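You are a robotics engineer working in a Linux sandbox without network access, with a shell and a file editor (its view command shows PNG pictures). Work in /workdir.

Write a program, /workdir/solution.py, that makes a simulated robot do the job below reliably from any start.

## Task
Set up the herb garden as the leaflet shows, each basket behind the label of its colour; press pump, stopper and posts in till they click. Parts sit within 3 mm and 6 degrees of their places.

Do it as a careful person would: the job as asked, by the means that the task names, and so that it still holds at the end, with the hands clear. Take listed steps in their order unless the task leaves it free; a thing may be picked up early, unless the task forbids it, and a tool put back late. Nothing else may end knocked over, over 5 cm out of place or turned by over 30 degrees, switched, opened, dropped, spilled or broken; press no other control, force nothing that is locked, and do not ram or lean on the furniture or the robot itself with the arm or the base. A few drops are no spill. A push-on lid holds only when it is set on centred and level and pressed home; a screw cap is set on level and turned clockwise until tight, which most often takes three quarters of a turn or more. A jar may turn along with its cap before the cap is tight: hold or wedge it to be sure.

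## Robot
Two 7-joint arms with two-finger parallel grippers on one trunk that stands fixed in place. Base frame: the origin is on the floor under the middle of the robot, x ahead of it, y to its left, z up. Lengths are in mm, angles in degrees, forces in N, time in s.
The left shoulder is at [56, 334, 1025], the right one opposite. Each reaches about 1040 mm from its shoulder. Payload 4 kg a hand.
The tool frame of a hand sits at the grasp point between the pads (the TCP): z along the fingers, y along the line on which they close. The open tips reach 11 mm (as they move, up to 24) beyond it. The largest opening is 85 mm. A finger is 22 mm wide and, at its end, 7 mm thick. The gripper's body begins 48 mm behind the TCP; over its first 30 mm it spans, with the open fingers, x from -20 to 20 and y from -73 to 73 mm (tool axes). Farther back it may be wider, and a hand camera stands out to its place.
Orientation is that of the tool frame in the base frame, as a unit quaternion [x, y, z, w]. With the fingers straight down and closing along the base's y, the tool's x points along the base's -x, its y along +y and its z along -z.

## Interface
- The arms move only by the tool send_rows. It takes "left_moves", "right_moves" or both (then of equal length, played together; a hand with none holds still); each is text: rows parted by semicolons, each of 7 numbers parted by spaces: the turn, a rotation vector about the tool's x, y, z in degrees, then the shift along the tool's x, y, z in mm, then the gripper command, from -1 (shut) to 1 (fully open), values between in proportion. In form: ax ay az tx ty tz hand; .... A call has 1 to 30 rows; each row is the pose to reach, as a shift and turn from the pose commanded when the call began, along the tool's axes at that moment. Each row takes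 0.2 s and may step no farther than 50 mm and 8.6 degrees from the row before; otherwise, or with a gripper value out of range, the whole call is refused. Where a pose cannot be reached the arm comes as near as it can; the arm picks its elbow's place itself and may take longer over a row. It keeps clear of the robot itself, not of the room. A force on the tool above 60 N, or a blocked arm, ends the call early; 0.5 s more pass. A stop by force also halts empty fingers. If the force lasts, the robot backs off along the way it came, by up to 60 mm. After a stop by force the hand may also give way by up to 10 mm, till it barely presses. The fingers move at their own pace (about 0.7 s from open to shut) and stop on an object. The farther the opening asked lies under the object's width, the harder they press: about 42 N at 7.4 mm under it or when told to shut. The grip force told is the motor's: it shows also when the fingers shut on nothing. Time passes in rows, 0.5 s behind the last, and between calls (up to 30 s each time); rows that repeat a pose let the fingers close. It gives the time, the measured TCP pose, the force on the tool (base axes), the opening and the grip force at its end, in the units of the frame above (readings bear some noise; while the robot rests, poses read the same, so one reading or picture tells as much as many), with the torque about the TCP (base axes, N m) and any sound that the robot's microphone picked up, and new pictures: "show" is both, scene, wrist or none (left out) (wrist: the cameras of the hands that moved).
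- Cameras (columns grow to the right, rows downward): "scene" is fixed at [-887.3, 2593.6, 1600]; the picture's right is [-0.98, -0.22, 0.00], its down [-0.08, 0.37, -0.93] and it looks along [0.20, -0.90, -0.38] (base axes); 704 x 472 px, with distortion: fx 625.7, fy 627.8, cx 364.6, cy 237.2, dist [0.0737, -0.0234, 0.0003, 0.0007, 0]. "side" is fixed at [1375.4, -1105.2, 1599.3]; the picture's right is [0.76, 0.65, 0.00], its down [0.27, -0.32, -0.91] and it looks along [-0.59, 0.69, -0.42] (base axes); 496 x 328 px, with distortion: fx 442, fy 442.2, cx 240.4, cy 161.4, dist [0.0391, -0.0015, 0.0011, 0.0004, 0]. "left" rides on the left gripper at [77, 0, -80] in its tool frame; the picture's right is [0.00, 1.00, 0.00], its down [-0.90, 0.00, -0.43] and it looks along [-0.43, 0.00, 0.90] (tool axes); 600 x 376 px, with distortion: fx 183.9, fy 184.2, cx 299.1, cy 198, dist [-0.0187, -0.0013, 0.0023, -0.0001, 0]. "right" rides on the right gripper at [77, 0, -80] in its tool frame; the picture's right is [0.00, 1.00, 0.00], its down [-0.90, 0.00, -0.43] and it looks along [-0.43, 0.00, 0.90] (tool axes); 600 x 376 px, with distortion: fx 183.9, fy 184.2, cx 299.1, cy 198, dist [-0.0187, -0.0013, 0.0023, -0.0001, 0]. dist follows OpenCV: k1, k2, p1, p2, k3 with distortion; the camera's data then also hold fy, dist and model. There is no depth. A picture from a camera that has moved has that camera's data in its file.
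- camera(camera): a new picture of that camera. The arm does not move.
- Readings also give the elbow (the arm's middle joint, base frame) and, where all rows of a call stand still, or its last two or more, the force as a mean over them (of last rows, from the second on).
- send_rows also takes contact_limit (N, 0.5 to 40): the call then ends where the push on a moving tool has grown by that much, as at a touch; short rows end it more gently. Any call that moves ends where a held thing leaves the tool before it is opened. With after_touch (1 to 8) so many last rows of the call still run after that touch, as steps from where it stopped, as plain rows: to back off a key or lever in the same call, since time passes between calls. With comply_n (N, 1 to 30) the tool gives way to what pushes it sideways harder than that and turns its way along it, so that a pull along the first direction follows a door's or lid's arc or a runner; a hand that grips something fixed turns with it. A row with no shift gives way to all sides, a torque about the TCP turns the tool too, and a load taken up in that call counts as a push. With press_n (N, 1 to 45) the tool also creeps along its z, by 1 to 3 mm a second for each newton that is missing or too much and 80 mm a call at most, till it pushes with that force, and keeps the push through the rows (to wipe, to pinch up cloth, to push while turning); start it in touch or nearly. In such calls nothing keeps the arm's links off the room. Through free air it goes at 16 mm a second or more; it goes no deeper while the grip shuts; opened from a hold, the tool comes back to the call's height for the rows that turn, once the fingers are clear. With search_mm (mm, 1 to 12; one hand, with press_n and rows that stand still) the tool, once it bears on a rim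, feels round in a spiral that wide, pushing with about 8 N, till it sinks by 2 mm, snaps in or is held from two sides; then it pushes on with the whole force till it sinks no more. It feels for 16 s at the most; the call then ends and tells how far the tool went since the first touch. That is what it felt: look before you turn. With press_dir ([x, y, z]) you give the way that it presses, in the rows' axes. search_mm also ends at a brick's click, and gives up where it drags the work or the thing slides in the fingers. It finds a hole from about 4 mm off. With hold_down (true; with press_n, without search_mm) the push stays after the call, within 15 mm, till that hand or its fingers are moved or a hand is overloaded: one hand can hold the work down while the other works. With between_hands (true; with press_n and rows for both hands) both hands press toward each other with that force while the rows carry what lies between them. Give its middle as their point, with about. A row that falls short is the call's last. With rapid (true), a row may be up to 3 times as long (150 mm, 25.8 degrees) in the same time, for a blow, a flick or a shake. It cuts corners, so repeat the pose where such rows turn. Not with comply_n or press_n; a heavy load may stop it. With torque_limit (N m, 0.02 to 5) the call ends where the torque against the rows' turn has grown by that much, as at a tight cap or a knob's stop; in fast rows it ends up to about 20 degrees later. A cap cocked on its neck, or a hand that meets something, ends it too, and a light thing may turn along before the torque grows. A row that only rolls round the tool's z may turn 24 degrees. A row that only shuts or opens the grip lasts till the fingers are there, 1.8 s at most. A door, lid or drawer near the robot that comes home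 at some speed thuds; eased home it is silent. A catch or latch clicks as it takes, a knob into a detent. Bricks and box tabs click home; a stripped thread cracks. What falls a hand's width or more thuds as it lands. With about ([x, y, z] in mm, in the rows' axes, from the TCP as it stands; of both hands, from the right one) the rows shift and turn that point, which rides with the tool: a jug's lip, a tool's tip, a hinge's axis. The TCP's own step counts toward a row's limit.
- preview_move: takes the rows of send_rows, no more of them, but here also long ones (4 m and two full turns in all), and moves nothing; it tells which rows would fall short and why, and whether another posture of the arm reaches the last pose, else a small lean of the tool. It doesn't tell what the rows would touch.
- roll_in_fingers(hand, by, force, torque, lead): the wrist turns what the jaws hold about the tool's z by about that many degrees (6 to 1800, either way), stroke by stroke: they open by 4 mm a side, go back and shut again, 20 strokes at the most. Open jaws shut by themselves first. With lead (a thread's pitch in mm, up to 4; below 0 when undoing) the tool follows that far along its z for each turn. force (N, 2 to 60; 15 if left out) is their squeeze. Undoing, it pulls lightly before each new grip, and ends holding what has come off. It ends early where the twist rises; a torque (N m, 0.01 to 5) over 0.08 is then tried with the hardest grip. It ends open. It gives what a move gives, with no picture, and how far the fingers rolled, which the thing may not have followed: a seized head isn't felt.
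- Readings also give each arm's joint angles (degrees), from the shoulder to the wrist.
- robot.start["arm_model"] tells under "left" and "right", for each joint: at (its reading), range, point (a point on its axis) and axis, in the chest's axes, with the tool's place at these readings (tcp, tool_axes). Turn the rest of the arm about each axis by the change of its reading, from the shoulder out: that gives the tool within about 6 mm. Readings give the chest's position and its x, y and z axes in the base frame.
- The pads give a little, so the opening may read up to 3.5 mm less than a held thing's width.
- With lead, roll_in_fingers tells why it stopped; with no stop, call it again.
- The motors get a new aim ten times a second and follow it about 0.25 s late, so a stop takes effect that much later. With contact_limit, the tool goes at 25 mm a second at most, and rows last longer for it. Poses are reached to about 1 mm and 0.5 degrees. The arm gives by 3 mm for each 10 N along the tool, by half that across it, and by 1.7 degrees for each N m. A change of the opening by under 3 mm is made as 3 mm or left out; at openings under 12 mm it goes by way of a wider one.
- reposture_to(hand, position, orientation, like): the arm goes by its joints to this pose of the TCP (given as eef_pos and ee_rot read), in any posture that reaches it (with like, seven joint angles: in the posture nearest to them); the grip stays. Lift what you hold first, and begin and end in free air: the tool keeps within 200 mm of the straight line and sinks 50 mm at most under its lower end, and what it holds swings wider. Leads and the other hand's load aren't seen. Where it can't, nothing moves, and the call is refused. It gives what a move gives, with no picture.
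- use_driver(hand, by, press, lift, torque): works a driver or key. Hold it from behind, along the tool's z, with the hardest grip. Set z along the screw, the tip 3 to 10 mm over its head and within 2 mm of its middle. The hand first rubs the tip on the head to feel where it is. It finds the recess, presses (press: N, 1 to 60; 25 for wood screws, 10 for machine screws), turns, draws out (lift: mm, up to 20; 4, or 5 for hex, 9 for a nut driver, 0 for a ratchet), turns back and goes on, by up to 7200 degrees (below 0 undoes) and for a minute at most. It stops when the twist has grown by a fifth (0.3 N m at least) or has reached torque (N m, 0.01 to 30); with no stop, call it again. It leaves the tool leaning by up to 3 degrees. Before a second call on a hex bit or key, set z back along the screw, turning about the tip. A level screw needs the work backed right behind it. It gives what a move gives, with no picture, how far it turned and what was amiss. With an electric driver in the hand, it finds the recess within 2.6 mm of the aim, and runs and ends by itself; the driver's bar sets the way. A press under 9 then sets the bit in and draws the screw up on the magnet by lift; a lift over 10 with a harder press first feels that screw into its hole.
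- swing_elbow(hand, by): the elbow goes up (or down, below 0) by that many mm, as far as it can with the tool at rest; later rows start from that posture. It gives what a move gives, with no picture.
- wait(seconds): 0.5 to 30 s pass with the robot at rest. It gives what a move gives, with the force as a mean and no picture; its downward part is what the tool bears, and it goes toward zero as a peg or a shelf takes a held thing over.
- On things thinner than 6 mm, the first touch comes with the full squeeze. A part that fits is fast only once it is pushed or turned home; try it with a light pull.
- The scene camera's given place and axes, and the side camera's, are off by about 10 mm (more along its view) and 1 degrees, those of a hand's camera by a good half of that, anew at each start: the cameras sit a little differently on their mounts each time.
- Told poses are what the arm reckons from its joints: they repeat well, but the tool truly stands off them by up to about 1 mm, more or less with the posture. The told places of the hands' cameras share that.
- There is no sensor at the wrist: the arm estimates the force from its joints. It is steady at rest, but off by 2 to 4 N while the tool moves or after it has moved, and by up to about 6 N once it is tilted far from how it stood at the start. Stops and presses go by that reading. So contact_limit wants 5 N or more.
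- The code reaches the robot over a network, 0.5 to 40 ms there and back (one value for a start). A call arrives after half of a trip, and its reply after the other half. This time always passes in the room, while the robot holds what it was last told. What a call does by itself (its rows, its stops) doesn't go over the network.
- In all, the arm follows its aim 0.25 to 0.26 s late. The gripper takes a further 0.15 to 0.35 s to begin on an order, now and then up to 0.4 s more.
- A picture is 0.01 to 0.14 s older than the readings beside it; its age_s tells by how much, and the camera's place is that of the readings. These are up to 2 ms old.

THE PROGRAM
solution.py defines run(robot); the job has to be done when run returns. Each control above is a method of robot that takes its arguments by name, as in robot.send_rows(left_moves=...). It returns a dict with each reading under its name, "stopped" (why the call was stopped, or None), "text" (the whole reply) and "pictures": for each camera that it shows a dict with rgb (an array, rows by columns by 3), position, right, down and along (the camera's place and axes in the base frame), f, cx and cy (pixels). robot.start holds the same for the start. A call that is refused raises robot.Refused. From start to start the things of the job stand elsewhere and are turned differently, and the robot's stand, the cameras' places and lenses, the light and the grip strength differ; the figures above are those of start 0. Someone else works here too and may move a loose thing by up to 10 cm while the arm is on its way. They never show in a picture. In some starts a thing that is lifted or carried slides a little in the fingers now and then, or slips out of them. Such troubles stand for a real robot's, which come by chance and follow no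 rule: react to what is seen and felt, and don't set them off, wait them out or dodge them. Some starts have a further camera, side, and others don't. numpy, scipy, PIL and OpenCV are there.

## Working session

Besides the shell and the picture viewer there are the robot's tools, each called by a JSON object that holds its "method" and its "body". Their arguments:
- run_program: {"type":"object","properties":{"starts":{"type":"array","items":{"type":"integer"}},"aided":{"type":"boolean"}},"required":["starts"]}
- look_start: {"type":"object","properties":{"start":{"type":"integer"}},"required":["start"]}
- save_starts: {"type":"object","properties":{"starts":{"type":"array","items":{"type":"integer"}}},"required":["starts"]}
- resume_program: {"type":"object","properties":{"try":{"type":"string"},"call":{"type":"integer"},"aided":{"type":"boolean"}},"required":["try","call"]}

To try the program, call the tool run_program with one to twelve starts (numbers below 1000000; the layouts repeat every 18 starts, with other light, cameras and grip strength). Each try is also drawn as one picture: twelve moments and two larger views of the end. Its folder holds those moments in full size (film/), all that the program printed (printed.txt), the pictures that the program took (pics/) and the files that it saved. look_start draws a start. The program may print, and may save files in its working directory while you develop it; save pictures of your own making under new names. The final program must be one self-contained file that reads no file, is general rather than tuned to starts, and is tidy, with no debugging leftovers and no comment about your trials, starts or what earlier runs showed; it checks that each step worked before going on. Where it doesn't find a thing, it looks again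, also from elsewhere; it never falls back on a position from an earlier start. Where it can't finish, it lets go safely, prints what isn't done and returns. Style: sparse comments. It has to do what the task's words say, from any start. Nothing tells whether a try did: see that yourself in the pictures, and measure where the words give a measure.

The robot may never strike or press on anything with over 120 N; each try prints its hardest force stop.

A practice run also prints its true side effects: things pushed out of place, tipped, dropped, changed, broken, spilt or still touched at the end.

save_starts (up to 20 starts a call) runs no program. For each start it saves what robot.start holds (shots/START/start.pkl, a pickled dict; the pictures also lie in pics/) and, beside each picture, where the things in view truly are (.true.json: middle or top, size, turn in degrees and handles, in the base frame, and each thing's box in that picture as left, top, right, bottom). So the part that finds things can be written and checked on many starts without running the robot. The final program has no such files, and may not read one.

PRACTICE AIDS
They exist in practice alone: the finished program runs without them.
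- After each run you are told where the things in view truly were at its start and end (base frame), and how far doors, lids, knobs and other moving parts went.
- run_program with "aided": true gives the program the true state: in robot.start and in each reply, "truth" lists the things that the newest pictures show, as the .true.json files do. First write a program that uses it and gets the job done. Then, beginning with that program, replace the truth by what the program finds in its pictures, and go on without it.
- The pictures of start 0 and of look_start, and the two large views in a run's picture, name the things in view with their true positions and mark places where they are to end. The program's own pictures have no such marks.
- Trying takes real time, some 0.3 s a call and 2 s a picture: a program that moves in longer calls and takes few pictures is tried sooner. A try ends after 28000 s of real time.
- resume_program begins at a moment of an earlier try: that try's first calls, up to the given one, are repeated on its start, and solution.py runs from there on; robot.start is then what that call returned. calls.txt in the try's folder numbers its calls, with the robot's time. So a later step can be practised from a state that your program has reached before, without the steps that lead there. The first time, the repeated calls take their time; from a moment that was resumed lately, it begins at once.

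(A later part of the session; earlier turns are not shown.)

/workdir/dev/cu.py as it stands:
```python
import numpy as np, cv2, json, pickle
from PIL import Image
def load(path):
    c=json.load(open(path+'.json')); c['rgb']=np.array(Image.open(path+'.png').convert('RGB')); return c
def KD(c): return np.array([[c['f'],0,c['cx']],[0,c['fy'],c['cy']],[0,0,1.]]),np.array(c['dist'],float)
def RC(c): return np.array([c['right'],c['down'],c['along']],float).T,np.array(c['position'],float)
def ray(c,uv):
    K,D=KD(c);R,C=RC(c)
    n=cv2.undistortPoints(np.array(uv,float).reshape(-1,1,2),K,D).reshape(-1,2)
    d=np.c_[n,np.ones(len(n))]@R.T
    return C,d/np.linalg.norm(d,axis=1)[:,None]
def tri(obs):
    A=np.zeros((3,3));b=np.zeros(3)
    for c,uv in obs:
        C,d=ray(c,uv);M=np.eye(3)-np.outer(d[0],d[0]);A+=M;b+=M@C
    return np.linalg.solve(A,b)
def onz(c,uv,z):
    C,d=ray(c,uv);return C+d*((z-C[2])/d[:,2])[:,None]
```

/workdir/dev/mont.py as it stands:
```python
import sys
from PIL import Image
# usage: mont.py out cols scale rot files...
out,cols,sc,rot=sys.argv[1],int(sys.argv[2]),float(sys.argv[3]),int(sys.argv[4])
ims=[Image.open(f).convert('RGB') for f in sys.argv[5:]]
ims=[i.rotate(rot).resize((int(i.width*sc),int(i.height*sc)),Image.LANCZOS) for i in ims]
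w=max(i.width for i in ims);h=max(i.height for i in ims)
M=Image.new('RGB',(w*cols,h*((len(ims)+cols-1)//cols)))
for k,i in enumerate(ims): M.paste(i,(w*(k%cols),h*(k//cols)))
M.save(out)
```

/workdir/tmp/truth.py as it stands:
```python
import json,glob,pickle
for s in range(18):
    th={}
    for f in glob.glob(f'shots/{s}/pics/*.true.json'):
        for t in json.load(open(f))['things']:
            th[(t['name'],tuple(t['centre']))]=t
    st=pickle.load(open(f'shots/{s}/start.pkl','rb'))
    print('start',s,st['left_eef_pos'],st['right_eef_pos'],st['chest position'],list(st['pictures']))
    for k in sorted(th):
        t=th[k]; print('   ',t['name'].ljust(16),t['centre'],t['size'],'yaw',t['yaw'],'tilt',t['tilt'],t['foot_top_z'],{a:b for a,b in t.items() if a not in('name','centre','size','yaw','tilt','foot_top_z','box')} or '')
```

View /workdir/tmp/a.png

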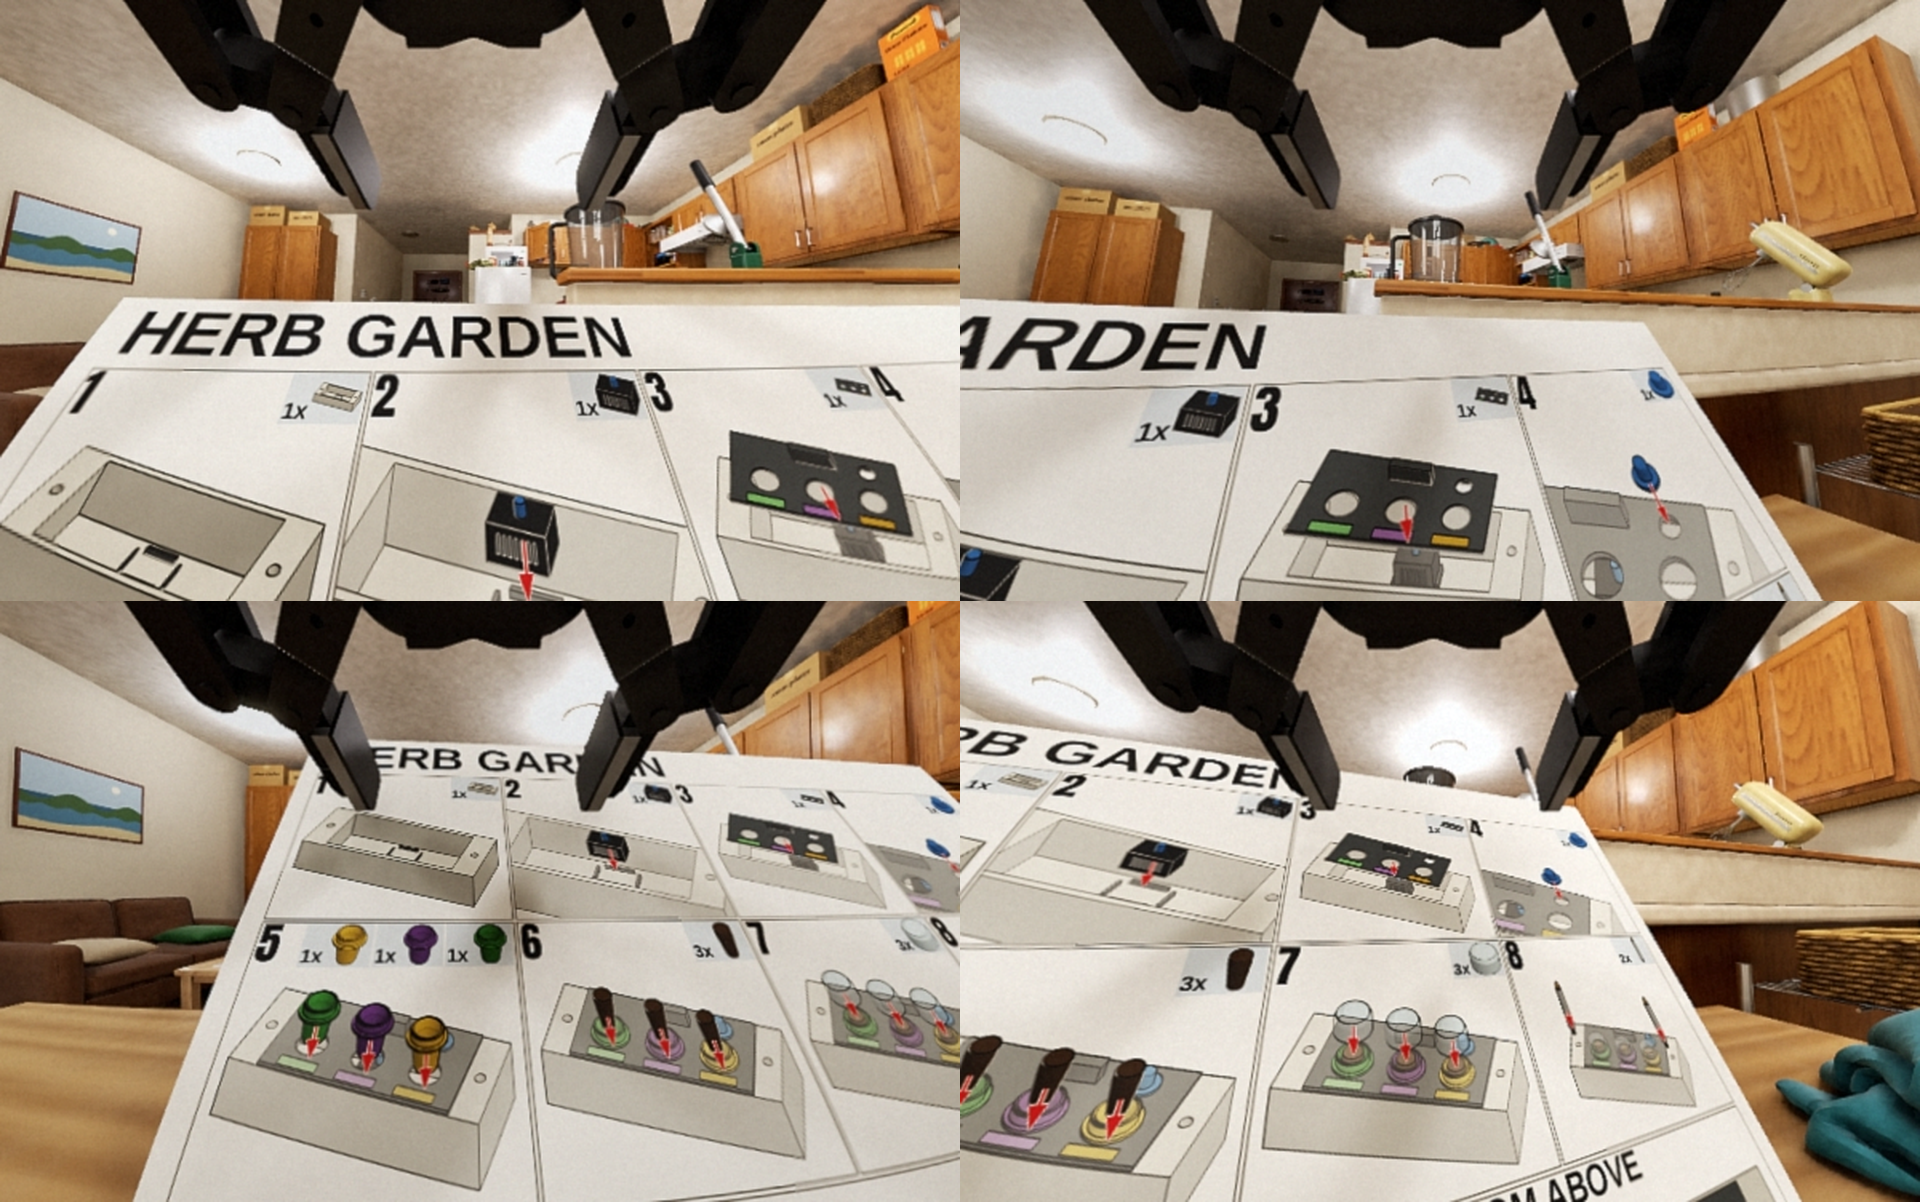

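```bash
cd /workdir; P=runs/003_start0/pics; G=($(ls $P/*right.png | tail -n +2)); echo ${G[@]};  python3 dev/mont.py tmp/a.png 2 1.6 180 $P/014_left.png $P/018_left.png ${G[@]:1:2};  python3 dev/mont.py tmp/b.png 2 1.6 180 ${G[@]:3:4}
```

```text
runs/003_start0/pics/037_right.png runs/003_start0/pics/039_right.png runs/003_start0/pics/041_right.png runs/003_start0/pics/044_right.png runs/003_start0/pics/046_right.png runs/003_start0/pics/050_right.png runs/003_start0/pics/052_right.png
```

View /workdir/tmp/a.png

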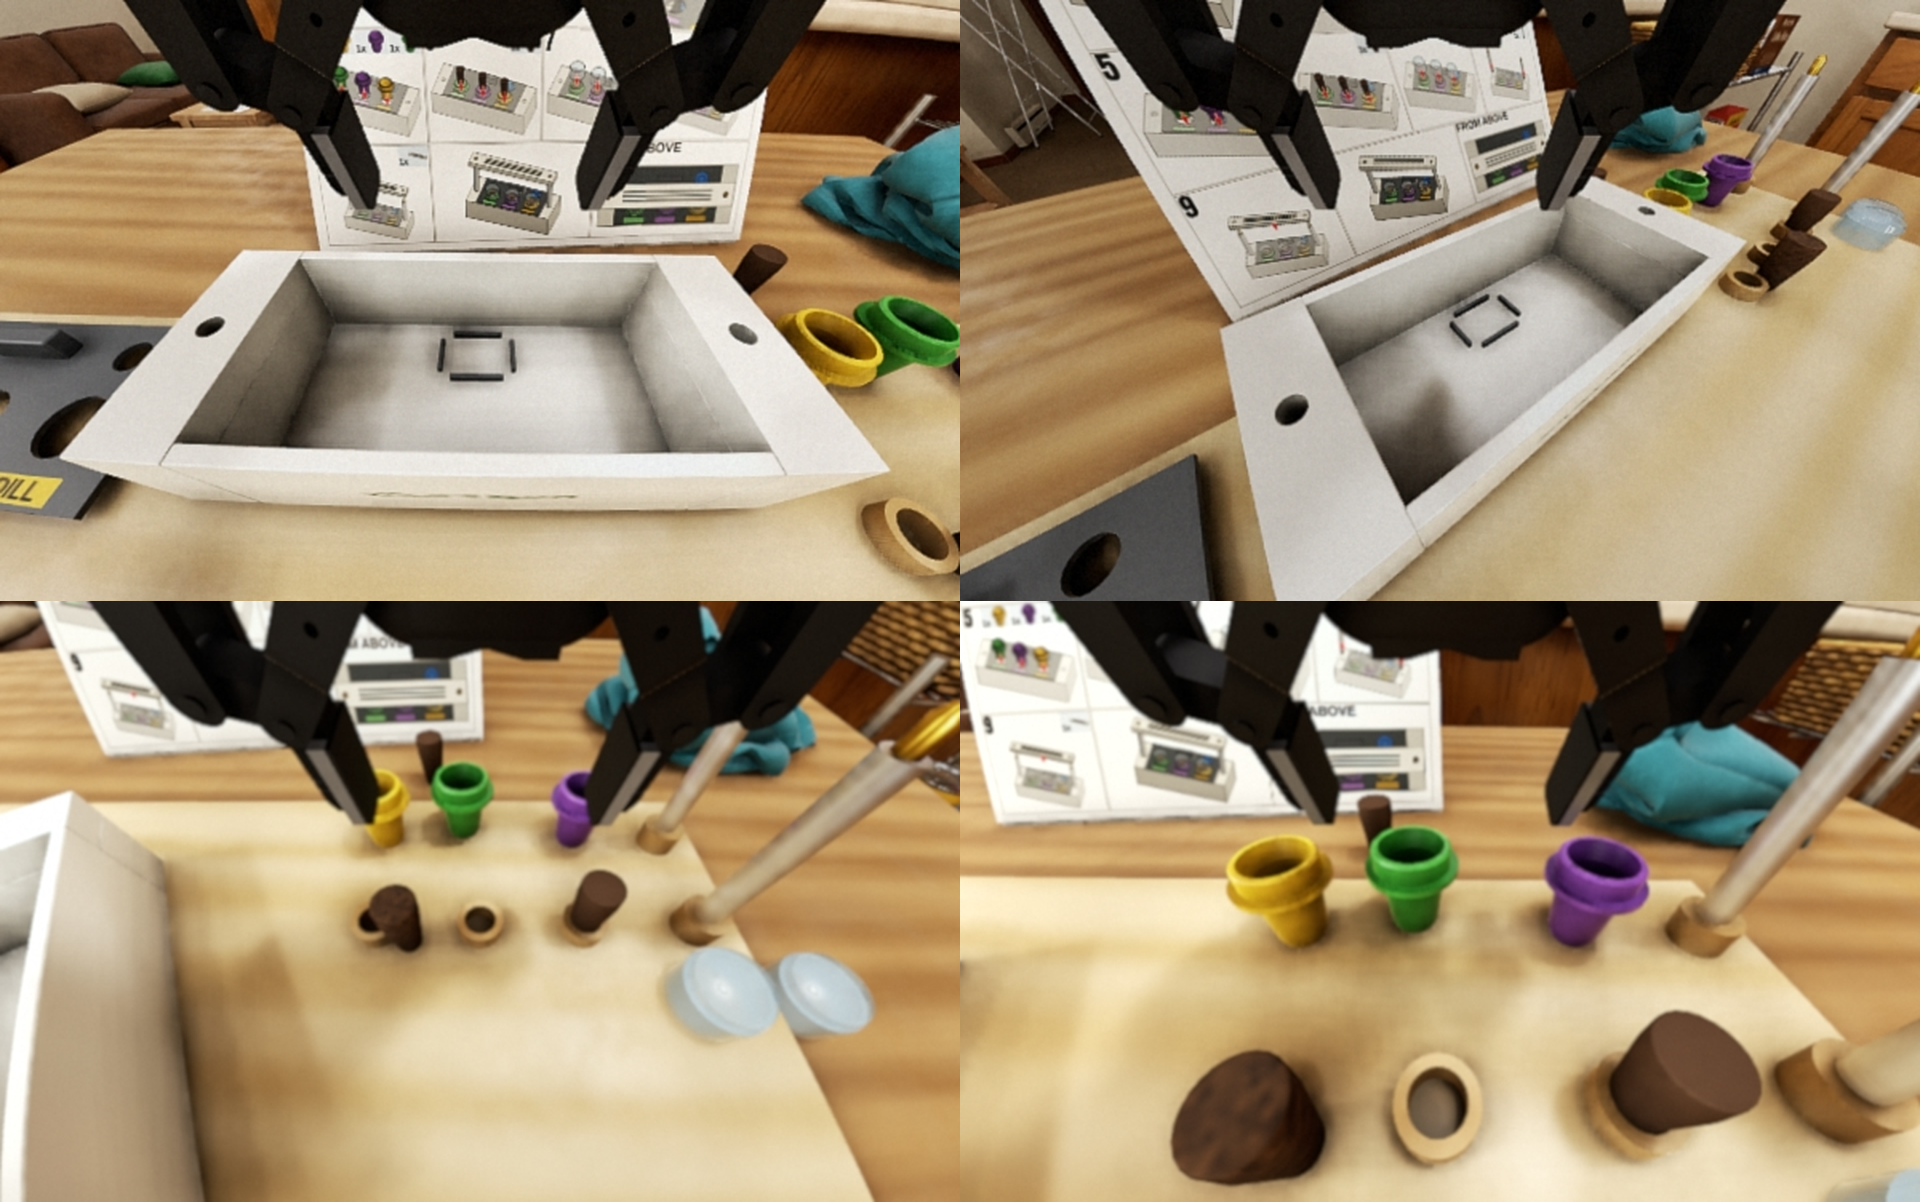

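View /workdir/tmp/b.png

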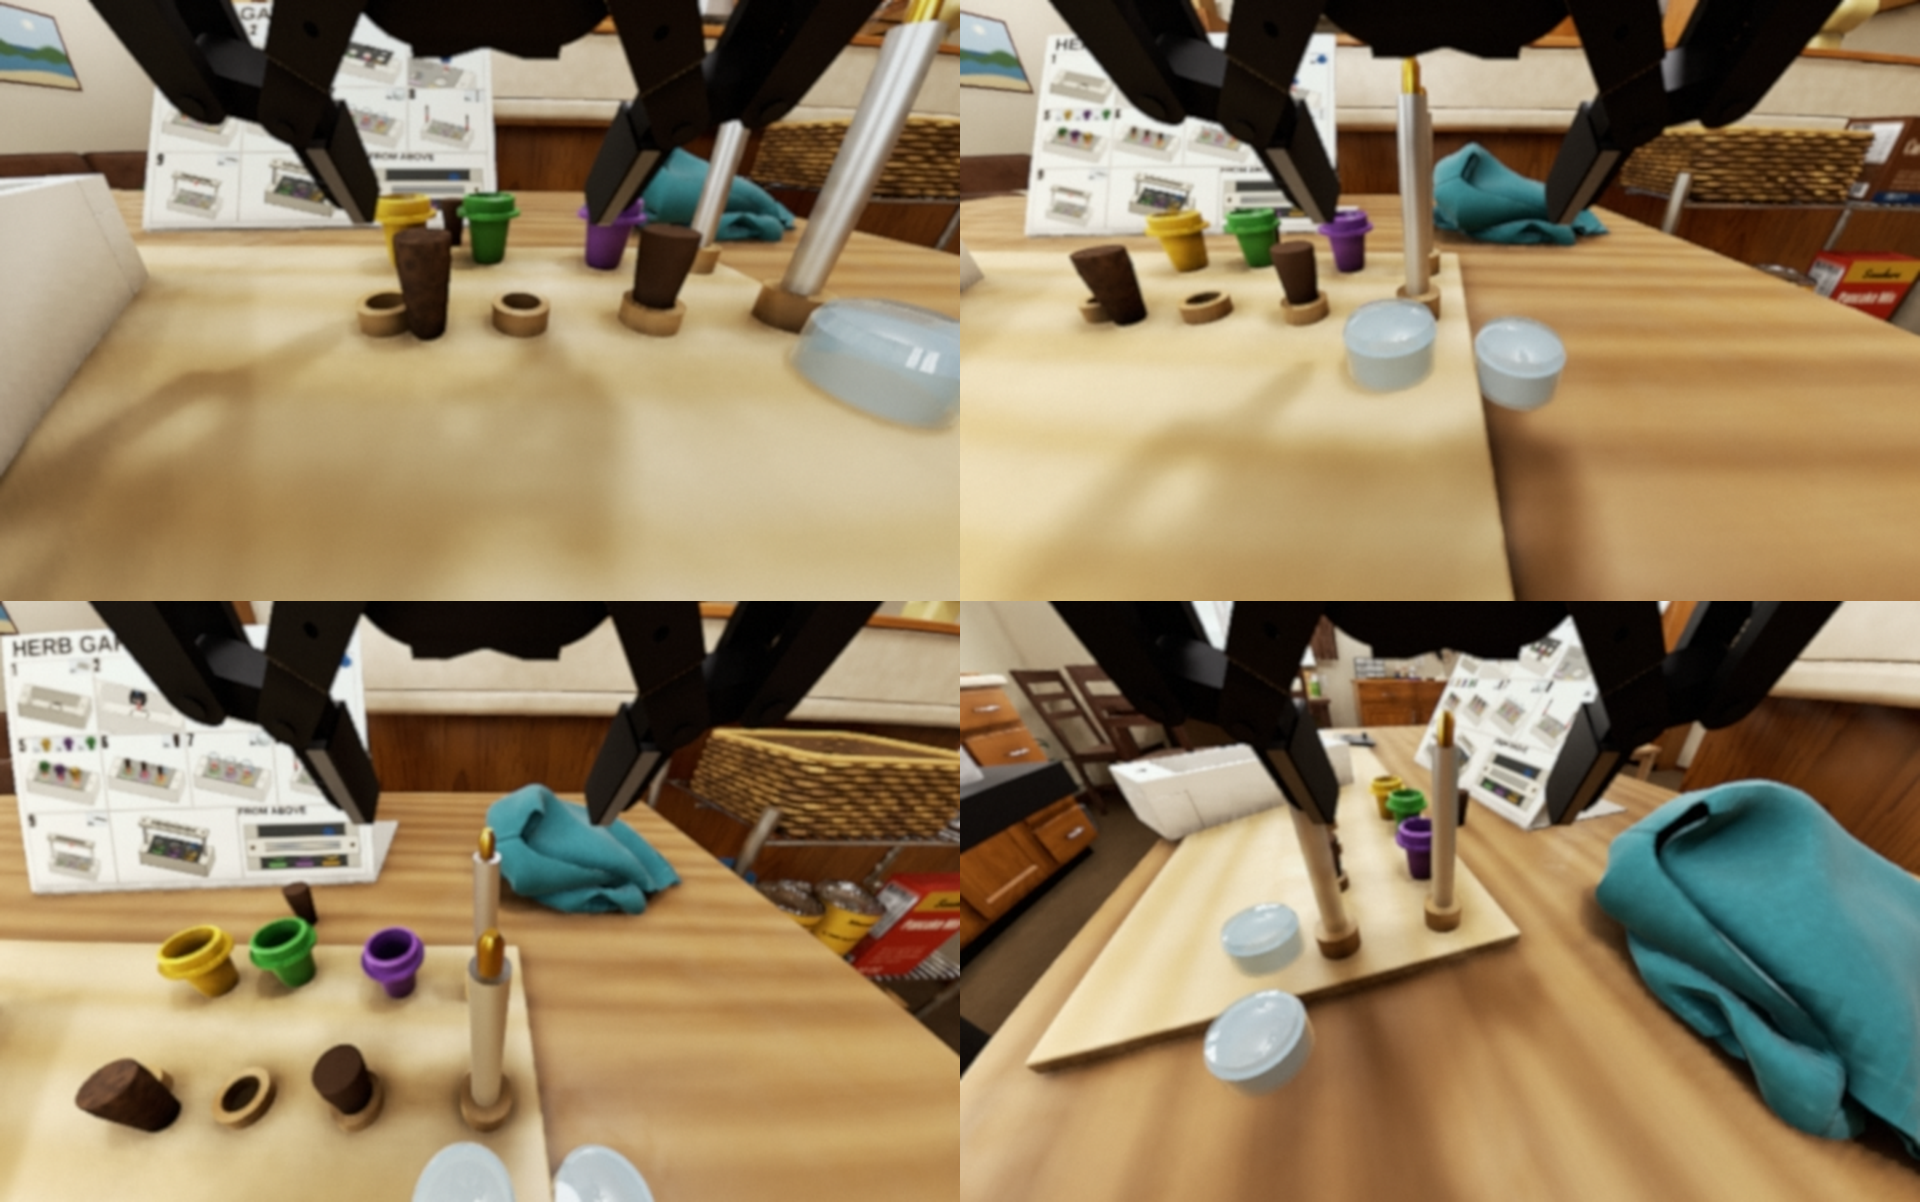

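```bash
cd /workdir
cat > dev/ba0.py <<'E'
import sys;sys.path.insert(0,'dev')
from cu import *
from scipy.spatial.transform import Rotation as Rot
from scipy.optimize import least_squares
import glob
def views(fs): 
    out=[]
    for f in fs:
        v=pickle.load(open(f,'rb')); c=v['pic']; c['pose']=v['pose']; out.append(c)
    return out
if __name__=='__main__':
    for r in ('002','003'):
        for c in views(sorted(glob.glob(f'runs/{r}_start0/v*.pkl'))):
            p,R=c['pose'];Rc,C=RC(c)
            print(r,(R.T@(C-p)).round(2),(C-p-R@[77,0,-80]).round(2),Rot.from_matrix(R.T@Rc).as_euler('xyz',degrees=True).round(2),round(c['rgb'].mean()),c['age_s'])
E
python3 dev/ba0.py
```

```text
002 [ 77.31   1.1  -79.84] [-0.17  1.09 -0.31] [-2.556e+01  2.000e-02  8.995e+01] 109 0.05
002 [ 77.06   1.02 -79.6 ] [ 0.19  1.02 -0.35] [-2.546e+01  6.000e-02  8.986e+01] 113 0.029
002 [ 77.35   0.99 -79.7 ] [-0.11  0.99 -0.45] [-2.560e+01  4.000e-02  8.994e+01] 112 0.041
002 [ 77.66   1.1  -79.55] [-0.28  1.09 -0.75] [-2.556e+01 -7.000e-02  8.994e+01] 119 0.027
002 [ 77.15   1.24 -79.92] [-0.1   1.24 -0.13] [-2.538e+01 -1.000e-02  9.004e+01] 134 0.032
002 [ 76.88   0.99 -79.63] [ 0.27  0.99 -0.29] [-2.549e+01  2.000e-02  8.996e+01] 132 0.042
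002 [ 77.07   0.97 -79.49] [ 0.15  0.97 -0.49] [-25.52  -0.    89.95] 129 0.04
002 [ 77.17   0.87 -79.32] [-0.16  0.88 -0.68] [-2.556e+01 -2.000e-02  9.000e+01] 128 0.04
002 [ 76.94   0.86 -79.5 ] [ 0.06  0.86 -0.51] [-25.56  -0.11  89.93] 138 0.028
002 [ 77.2    1.05 -79.4 ] [-0.2   1.05 -0.6 ] [-25.47   0.    89.98] 132 0.049
002 [ 76.9    1.05 -79.7 ] [ 0.1   1.05 -0.3 ] [-2.547e+01 -1.000e-02  9.000e+01] 110 0.038
003 [ 77.57   0.8  -79.9 ] [-0.08  0.8  -0.57] [-2.538e+01  2.000e-02  8.989e+01] 154 0.036
003 [ 77.59   0.81 -80.12] [-0.05  0.85 -0.54] [-25.56   0.09  89.98] 137 0.026
003 [ 77.22   1.38 -79.81] [ 0.09  1.38 -0.28] [-25.45   0.1   90.  ] 145 0.042
003 [ 77.26   0.85 -79.88] [ 0.25  0.81 -0.28] [-25.48   0.11  89.98] 155 0.032
003 [ 77.31   0.7  -79.29] [-0.05  0.7  -0.77] [-25.51   0.    89.91] 139 0.028
003 [ 77.63   0.98 -79.65] [-0.43  0.98 -0.59] [-2.550e+01 -1.000e-02  9.005e+01] 140 0.033
003 [ 77.85   0.95 -79.58] [ 0.01  1.16 -0.68] [-2.557e+01  1.000e-02  8.997e+01] 130 0.032
003 [ 77.55   0.72 -79.55] [-0.33  0.71 -0.63] [-2.554e+01  5.000e-02  8.996e+01] 136 0.045
003 [ 77.77   0.65 -79.93] [-0.01  0.93 -0.4 ] [-2.551e+01 -1.000e-02  9.010e+01] 126 0.051
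003 [ 77.27   1.25 -79.16] [-0.32  1.22 -0.88] [-2.552e+01 -8.000e-02  8.991e+01] 132 0.025
003 [ 77.2    0.79 -79.34] [-0.22  0.78 -0.65] [-2.564e+01 -1.000e-02  8.998e+01] 150 0.031
003 [ 77.19   0.89 -79.48] [ 0.03  0.91 -0.52] [-2.546e+01  4.000e-02  8.996e+01] 146 0.026
003 [ 77.34   0.78 -79.74] [-0.26  0.75 -0.38] [-2.544e+01 -5.000e-02  8.997e+01] 109 0.034
003 [ 75.84   0.72 -79.54] [ 1.24  0.71 -0.14] [-2.544e+01  1.000e-02  8.985e+01] 109 0.052
003 [ 75.53   0.76 -79.83] [1.47 0.76 0.08] [-2.544e+01 -2.000e-02  8.999e+01] 143 0.025
003 [ 75.56   0.98 -79.46] [1.53 0.98 0.11] [-2.560e+01  5.000e-02  8.994e+01] 136 0.03
003 [ 75.96   0.61 -79.34] [1.23 0.61 0.17] [-2.544e+01  4.000e-02  8.998e+01] 130 0.023
003 [ 76.23   0.49 -79.2 ] [ 1.11  0.5  -0.12] [-2.555e+01 -1.000e-02  8.989e+01] 128 0.046
003 [ 75.82   0.6  -79.37] [1.33 0.6  0.05] [-2.547e+01  6.000e-02  8.997e+01] 125 0.045
003 [ 75.75  -0.68 -79.31] [1.13 1.11 0.02] [-25.44  -0.1   90.01] 110 0.052
```

```bash
cd /workdir; cat > dev/base1.py <<'E'
import numpy as np, pickle, time
from scipy.spatial.transform import Rotation as Rot
FLIP=np.diag([1.,-1,-1])
def Rz(a): return Rot.from_euler('z',a,degrees=True).as_matrix()
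def Ry(a): return Rot.from_euler('y',a,degrees=True).as_matrix()
def Rx(a): return Rot.from_euler('x',a,degrees=True).as_matrix()
def ori(yaw,tilt): return Rz(yaw)@Ry(-tilt)@FLIP
class Bot:
    def __init__(s,robot):
        s.r=robot; s.last=robot.start; s.g={'left':1,'right':1}; s.n=0; s.views=[]
    def pose(s,h):
        return np.array(s.last[h+'_eef_pos'],float),Rot.from_quat(s.last[h+'_ee_rot']).as_matrix()
    def rows(s,h,p,R,step=45):
        p0,R0=s.pose(h)
        d=R0.T@(np.array(p,float)-p0); rv=np.degrees(Rot.from_matrix(R0.T@R).as_rotvec())
        n=int(max(np.linalg.norm(d)/step,np.linalg.norm(rv)/8,1)+0.999)
        ks=[min(k,n) for k in range(1,n+3)]
        return [' '.join('%.3f'%v for v in [*(rv*k/n),*(d*k/n),s.g[h]]) for k in ks]
    def move(s,h,p,R,g=None,step=45,quiet=False,**kw):
        if g is not None: s.g[h]=g
        for _ in range(3):
            rows=s.rows(h,p,R,step)
            s.last=s.r.send_rows(**{h+'_moves':';'.join(rows[:30])},**kw)
            if len(rows)<=30 or s.last['stopped']: break
        if not quiet: s.tell(h,p,R)
    def tell(s,h,p,R):
        p1,R1=s.pose(h)
        print(h[0],np.round(p,1),'err',np.round(p1-p,1),round(np.degrees(Rot.from_matrix(R1.T@R).magnitude()),1),s.last['stopped'] or '',np.round(s.last[h+'_joint angles']).astype(int),'F',s.last[h+'_wrist_force'],'w',s.last[h+'_gripper_width'])
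    def flip(s):
        rows={}
        for h in('left','right'):
            q7=s.last[h+'_joint angles'][6]; m=s.r.start['arm_model'][h]
            sg=np.sign(np.dot(m['axis'][6],np.array(m['tool_axes'])[2]))
            a=-np.sign(q7)*sg*180
            rows[h+'_moves']=';'.join('0 0 %.2f 0 0 0 1'%(a*min(k,9)/9) for k in range(1,11))
        s.last=s.r.send_rows(**rows)
    def pic(s,h,tag=''):
        r=s.r.camera(camera=h); s.last=r; s.n+=1
        c=dict(r['pictures'][h]); c.update(pose=s.pose(h),truth=r.get('truth'),hand=h,tag=tag,width=r[h+'_gripper_width'],q=r[h+'_joint angles'])
        s.views.append(c); return c
    def save(s): pickle.dump(s.views,open('views.pkl','wb'))
    def camat(s,h,c,yaw,tilt,tag=''):
        R=ori(yaw,tilt); s.move(h,np.array(c)-R@[77,0,-80],R); return s.pic(h,tag)
E
cat dev/base1.py > solution.py; cat >> solution.py <<'E'
def run(robot):
    b=Bot(robot); t0=time.time()
    b.flip()
    b.move('right',[450,-500,1050],ori(0,15))
    for h,sg in(('left',1),('right',-1)):
        for c,yaw,tilt in [([520,450,1060],0,32),([520,270,1060],0,32),([520,90,1060],0,32),([540,-60,1060],0,32),
             ([700,30,1060],30,30),([720,330,1060],-50,25),([600,420,1040],-70,45),([640,200,1060],-20,5)]:
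            b.camat(h,[c[0],sg*c[1],c[2]],sg*yaw,tilt)
        if h=='left': b.move(h,[450,sg*550,1050],ori(0,15))
    b.save(); print('real',time.time()-t0)
E
```

```text
(no output)
```

{"method": "run_program", "body": {"starts": [12,0]}}

```text
start 12: the program crashed; ended at 8 s after 4 calls; force stops 0; side effects: none; picture: runs/004_start12/film.png
truly, at the start (base frame, mm): grow deck middle [765.0, 284.0, 746.0], turned -117.0 degrees; basil basket middle [765.0, -325.0, 756.0], turned -90.0 degrees; peat plug middle [846.0, -218.0, 743.0], turned -127.0 degrees; clear dome middle [543.0, -423.0, 747.0], turned -83.0 degrees; thyme basket middle [765.0, -397.0, 756.0], turned -90.0 degrees; peat plug middle [660.0, -288.0, 755.0], turned 180.0 degrees; clear dome middle [581.0, -341.0, 747.0], turned 81.0 degrees; dill basket middle [765.0, -253.0, 756.0], turned -90.0 degrees; peat plug middle [699.0, -423.0, 755.0], turned -45.0 degrees; clear dome middle [695.0, -531.0, 735.0], turned 2.0 degrees; light bar middle [539.0, 242.0, 740.0], turned 81.0 degrees; water pump middle [577.0, -108.0, 745.0], turned 15.0 degrees; filler stopper middle [639.0, 122.0, 743.0], turned 12.0 degrees; lamp post middle [760.0, -463.0, 801.0], turned -90.0 degrees; lamp post middle [685.0, -463.0, 801.0], turned -90.0 degrees; garden board middle [670.0, -65.0, 735.0], turned -90.0 degrees
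truly, at the end (base frame, mm): grow deck middle [765.0, 284.0, 746.0], turned -117.0 degrees; basil basket middle [765.0, -325.0, 756.0], turned -90.0 degrees; peat plug middle [846.0, -218.0, 743.0], turned -127.0 degrees; clear dome middle [543.0, -423.0, 747.0], turned -83.0 degrees; thyme basket middle [765.0, -397.0, 756.0], turned -90.0 degrees; peat plug middle [660.0, -288.0, 755.0], turned 180.0 degrees; clear dome middle [581.0, -341.0, 747.0], turned 81.0 degrees; dill basket middle [765.0, -253.0, 756.0], turned -90.0 degrees; peat plug middle [699.0, -423.0, 755.0], turned -45.0 degrees; clear dome middle [695.0, -531.0, 735.0], turned 2.0 degrees; light bar middle [539.0, 242.0, 740.0], turned 81.0 degrees; water pump middle [577.0, -108.0, 745.0], turned 15.0 degrees; filler stopper middle [639.0, 122.0, 743.0], turned 12.0 degrees; lamp post middle [760.0, -463.0, 801.0], turned -90.0 degrees; lamp post middle [685.0, -463.0, 801.0], turned -90.0 degrees
r [ 450 -500 1050] err [-1.  -0.3  0.6] 0.3  [ 31  14  75 101 -26  66  51] F [0.0, 0.4, -2.0] w 85.3
l [497.1 450.  951.4] err [-0.6  0.7  0.5] 0.2  [ 10  12  40 126 -56  26  75] F [-0.1, -0.6, 0.6] w 85.3
Traceback (most recent call last):
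  File "solution.py", line 51, in run
    b.camat(h,[c[0],sg*c[1],c[2]],sg*yaw,tilt)
    ~~~~~~~^^^^^^^^^^^^^^^^^^^^^^^^^^^^^^^^^^^
  File "solution.py", line 43, in camat
    R=ori(yaw,tilt); s.move(h,np.array(c)-R@[77,0,-80],R); return s.pic(h,tag)
                                                                  ~~~~~^^^^^^^
  File "solution.py", line 39, in pic
    c=dict(r['pictures'][h]); c.update(pose=s.pose(h),truth=r.get('truth'),hand=h,tag=tag,width=r[h+'_gripper_width'],q=r[h+'_joint angles'])
                                            ~~~~~~^^^
  File "solution.py", line 12, in pose
    return np.array(s.last[h+'_eef_pos'],float),Rot.from_quat(s.last[h+'_ee_rot']).as_matrix()
                    ~~~~~~^^^^^^^^^^^^^^
KeyError: 'left_eef_pos'

start 0: the program crashed; ended at 7 s after 4 calls; force stops 0; side effects: none; picture: runs/004_start0/film.png
truly, at the start (base frame, mm): grow deck middle [740.0, 415.0, 746.0], turned -90.0 degrees; basil basket middle [775.0, -112.0, 756.0], turned 5.0 degrees; peat plug middle [675.0, -82.0, 755.0], turned -13.0 degrees; clear dome middle [531.0, 56.0, 747.0], turned -124.0 degrees; thyme basket middle [765.0, -197.0, 756.0], turned -90.0 degrees; peat plug middle [850.0, -84.0, 743.0], turned -42.0 degrees; clear dome middle [640.0, -253.0, 747.0], turned -7.0 degrees; dill basket middle [765.0, -53.0, 756.0], turned -90.0 degrees; peat plug middle [685.0, -190.0, 755.0], turned -90.0 degrees; clear dome middle [639.0, -321.0, 735.0], turned 75.0 degrees; light bar middle [537.0, 251.0, 740.0], turned -81.0 degrees; water pump middle [639.0, 253.0, 745.0], turned 113.0 degrees; filler stopper middle [656.0, 460.0, 743.0], turned 152.0 degrees; lamp post middle [760.0, -263.0, 801.0], turned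 -90.0 degrees; lamp post middle [685.0, -263.0, 801.0], turned -90.0 degrees; garden board middle [670.0, 135.0, 735.0], turned -90.0 degrees
truly, at the end (base frame, mm): grow deck middle [740.0, 415.0, 746.0], turned -90.0 degrees; basil basket middle [775.0, -112.0, 756.0], turned 5.0 degrees; peat plug middle [675.0, -82.0, 755.0], turned -13.0 degrees; clear dome middle [531.0, 56.0, 747.0], turned -124.0 degrees; thyme basket middle [765.0, -197.0, 756.0], turned -90.0 degrees; peat plug middle [850.0, -84.0, 743.0], turned -42.0 degrees; clear dome middle [640.0, -253.0, 747.0], turned -7.0 degrees; dill basket middle [765.0, -53.0, 756.0], turned -90.0 degrees; peat plug middle [685.0, -190.0, 755.0], turned -90.0 degrees; clear dome middle [639.0, -321.0, 735.0], turned 75.0 degrees; light bar middle [537.0, 251.0, 740.0], turned -81.0 degrees; water pump middle [639.0, 253.0, 745.0], turned 113.0 degrees; filler stopper middle [656.0, 460.0, 743.0], turned 152.0 degrees; lamp post middle [760.0, -263.0, 801.0], turned -90.0 degrees; lamp post middle [685.0, -263.0, 801.0], turned -90.0 degrees; garden board middle [670.0, 135.0, 735.0], turned -90.0 degrees
r [ 450 -500 1050] err [-0.8  0.5  0.1] 0.3  [-86  28 -85  98  29  65  -3] F [-1.6, -0.8, 0.9] w 85.2
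l [497.1 450.  951.4] err [-0.4  0.2  0.1] 0.6  [ 27  16  63 126 -64  34  82] F [0.4, -1.4, -0.6] w 85.2
Traceback (most recent call last):
  File "solution.py", line 51, in run
    b.camat(h,[c[0],sg*c[1],c[2]],sg*yaw,tilt)
    ~~~~~~~^^^^^^^^^^^^^^^^^^^^^^^^^^^^^^^^^^^
  File "solution.py", line 43, in camat
    R=ori(yaw,tilt); s.move(h,np.array(c)-R@[77,0,-80],R); return s.pic(h,tag)
                                                                  ~~~~~^^^^^^^
  File "solution.py", line 39, in pic
    c=dict(r['pictures'][h]); c.update(pose=s.pose(h),truth=r.get('truth'),hand=h,tag=tag,width=r[h+'_gripper_width'],q=r[h+'_joint angles'])
                                            ~~~~~~^^^
  File "solution.py", line 12, in pose
    return np.array(s.last[h+'_eef_pos'],float),Rot.from_quat(s.last[h+'_ee_rot']).as_matrix()
                    ~~~~~~^^^^^^^^^^^^^^
KeyError: 'left_eef_pos'
```

```bash
cd /workdir; ls runs
```

```text
002_start0
003_start0
004_start0
004_start12
```

```bash
cd /workdir; sed -i 's/r=s.r.camera(camera=h); s.last=r; s.n+=1/r=s.r.camera(camera=h); s.n+=1/; s/width=r\[h+/width=s.last[h+/; s/q=r\[h+/q=s.last[h+/' dev/base1.py solution.py; sed -i "s/'F',s.last/'el',np.round(s.last[h+'_elbow']).astype(int),'F',s.last/" dev/base1.py solution.py
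```

```text
(no output)
```

{"method": "run_program", "body": {"starts": [12], "aided": true}}

```text
start 12: the program ran to its end; ended at 42 s after 35 calls; force stops 0; side effects: none; picture: runs/005_start12/film.png
truly, at the start (base frame, mm): grow deck middle [765.0, 284.0, 746.0], turned -117.0 degrees; basil basket middle [765.0, -325.0, 756.0], turned -90.0 degrees; peat plug middle [846.0, -218.0, 743.0], turned -127.0 degrees; clear dome middle [543.0, -423.0, 747.0], turned -83.0 degrees; thyme basket middle [765.0, -397.0, 756.0], turned -90.0 degrees; peat plug middle [660.0, -288.0, 755.0], turned 180.0 degrees; clear dome middle [581.0, -341.0, 747.0], turned 81.0 degrees; dill basket middle [765.0, -253.0, 756.0], turned -90.0 degrees; peat plug middle [699.0, -423.0, 755.0], turned -45.0 degrees; clear dome middle [695.0, -531.0, 735.0], turned 2.0 degrees; light bar middle [539.0, 242.0, 740.0], turned 81.0 degrees; water pump middle [577.0, -108.0, 745.0], turned 15.0 degrees; filler stopper middle [639.0, 122.0, 743.0], turned 12.0 degrees; lamp post middle [760.0, -463.0, 801.0], turned -90.0 degrees; lamp post middle [685.0, -463.0, 801.0], turned -90.0 degrees; garden board middle [670.0, -65.0, 735.0], turned -90.0 degrees
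truly, at the end (base frame, mm): grow deck middle [765.0, 284.0, 746.0], turned -117.0 degrees; basil basket middle [765.0, -325.0, 756.0], turned -90.0 degrees; peat plug middle [846.0, -218.0, 743.0], turned -127.0 degrees; clear dome middle [543.0, -423.0, 747.0], turned -83.0 degrees; thyme basket middle [765.0, -397.0, 756.0], turned -90.0 degrees; peat plug middle [660.0, -288.0, 755.0], turned 180.0 degrees; clear dome middle [581.0, -341.0, 747.0], turned 81.0 degrees; dill basket middle [765.0, -253.0, 756.0], turned -90.0 degrees; peat plug middle [699.0, -423.0, 755.0], turned -45.0 degrees; clear dome middle [695.0, -531.0, 735.0], turned 2.0 degrees; light bar middle [539.0, 242.0, 740.0], turned 81.0 degrees; water pump middle [577.0, -108.0, 745.0], turned 15.0 degrees; filler stopper middle [639.0, 122.0, 743.0], turned 12.0 degrees; lamp post middle [760.0, -463.0, 801.0], turned -90.0 degrees; lamp post middle [685.0, -463.0, 801.0], turned -90.0 degrees; garden board middle [670.0, -65.0, 735.0], turned -90.0 degrees
r [ 450 -500 1050] err [ 0.3 -0.8  1.1] 0.6  [ 30  15  74 101 -26  66  52] el [ 162 -282 1430] F [-0.3, 0.4, -1.9] w 85.3
l [497.1 450.  951.4] err [-0.5  0.3  0.1] 0.3  [ 10  12  40 126 -56  26  75] el [ 150  321 1436] F [0.1, -1.3, 1.1] w 85.3
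l [497.1 270.  951.4] err [-0.4  0.2  0.8] 0.3  [ 63  12  60 129 -29  14  20] el [ 109  252 1436] F [0.0, -1.5, -0.2] w 85.3
l [497.1  90.  951.4] err [-0.1  0.1 -0.4] 0.2  [ 90  31  70 116 -31  26  -6] el [  69  110 1383] F [1.7, -0.2, -0.4] w 85.3
l [517.1 -60.  951.4] err [ 0.6  0.1 -0.5] 0.4  [ 91  47  68  92 -34  43 -21] el [  66   19 1308] F [0.8, -0.3, -0.3] w 85.3
l [676.9  16.7 952.2] err [-0.1 -0.3 -0.2] 0.3  [ 64  62  71  58 -36  68 -44] el [ 233    0 1220] F [0.2, -0.4, -0.7] w 85.3
l [696.9 357.6 955. ] err [ 0.7 -0.1  0.8] 0.3  [-26  43 -25  69  -5  57  61] el [ 315  459 1334] F [0.1, 0.0, 1.3] w 85.3
l [600.7 418.  929. ] err [ 0.1 -0.7  0.5] 0.5  [-55  52 -44  80 -13  61 100] el [ 243  606 1285] F [1.4, -0.9, 0.4] w 85.3
l [574.5 223.9 973.6] err [-0.1 -0.2 -1.2] 0.5  [19 29 13 82 -8 65 15] el [ 257  266 1391] F [1.9, 0.1, 0.3] w 85.3
l [ 450  550 1050] err [-0.3  0.7 -1.2] 0.5  [-16  11  24  96 -16  63  45] el [ 139  359 1437] F [0.4, -1.3, -1.2] w 85.3
r [ 497.1 -450.   951.4] err [ 0.2 -0.2  0.1] 0.2  [ 25  15  59 126 -63  32  82] el [ 170 -289 1429] F [-1.1, 0.4, -2.4] w 85.3
r [ 497.1 -270.   951.4] err [-0.6  0.1  0.1] 0.2  [ 71  16  72 129 -45  18  36] el [ 108 -218 1428] F [-0.6, -0.8, -2.5] w 85.3
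r [497.1 -90.  951.4] err [-0.6  0.3 -0.4] 0.4  [ 94  37  80 116 -47  32   9] el [  52  -70 1356] F [0.7, -0.7, -2.1] w 85.3
r [517.1  60.  951.4] err [-0.1 -0.1 -0.4] 0.0  [ 94  52  78  92 -46  48 -12] el [  49    8 1276] F [-0.4, -0.6, -1.3] w 85.3
r [676.9 -16.7 952.2] err [-0.3  0.4  0.7] 0.1  [ 65  65  81  58 -46  72 -40] el [ 233   14 1194] F [-0.7, -0.1, -2.0] w 85.3
r [ 696.9 -357.6  955. ] err [ 0.1 -1.3 -2.1] 0.1  [-20  41 -13  70 -16  58  68] el [ 318 -431 1341] F [-0.8, -0.5, -1.0] w 85.3
r [ 600.7 -418.   929. ] err [1.  0.2 0.9] 0.3  [-50  49 -32  80 -24  64 108] el [ 259 -574 1304] F [-1.4, 0.3, -0.1] w 85.3
r [ 574.5 -223.9  973.6] err [-0.8  0.4 -0.3] 0.2  [ 30  30  30  83 -18  66  23] el [ 251 -228 1386] F [-1.1, 1.1, -0.8] w 85.3
real 46.91218566894531
```

```bash
cd /workdir; python3 dev/mont.py tmp/a.png 4 0.8 0 $(ls runs/005_start12/pics/*.png | grep -v 000_)
```

```text
(no output)
```

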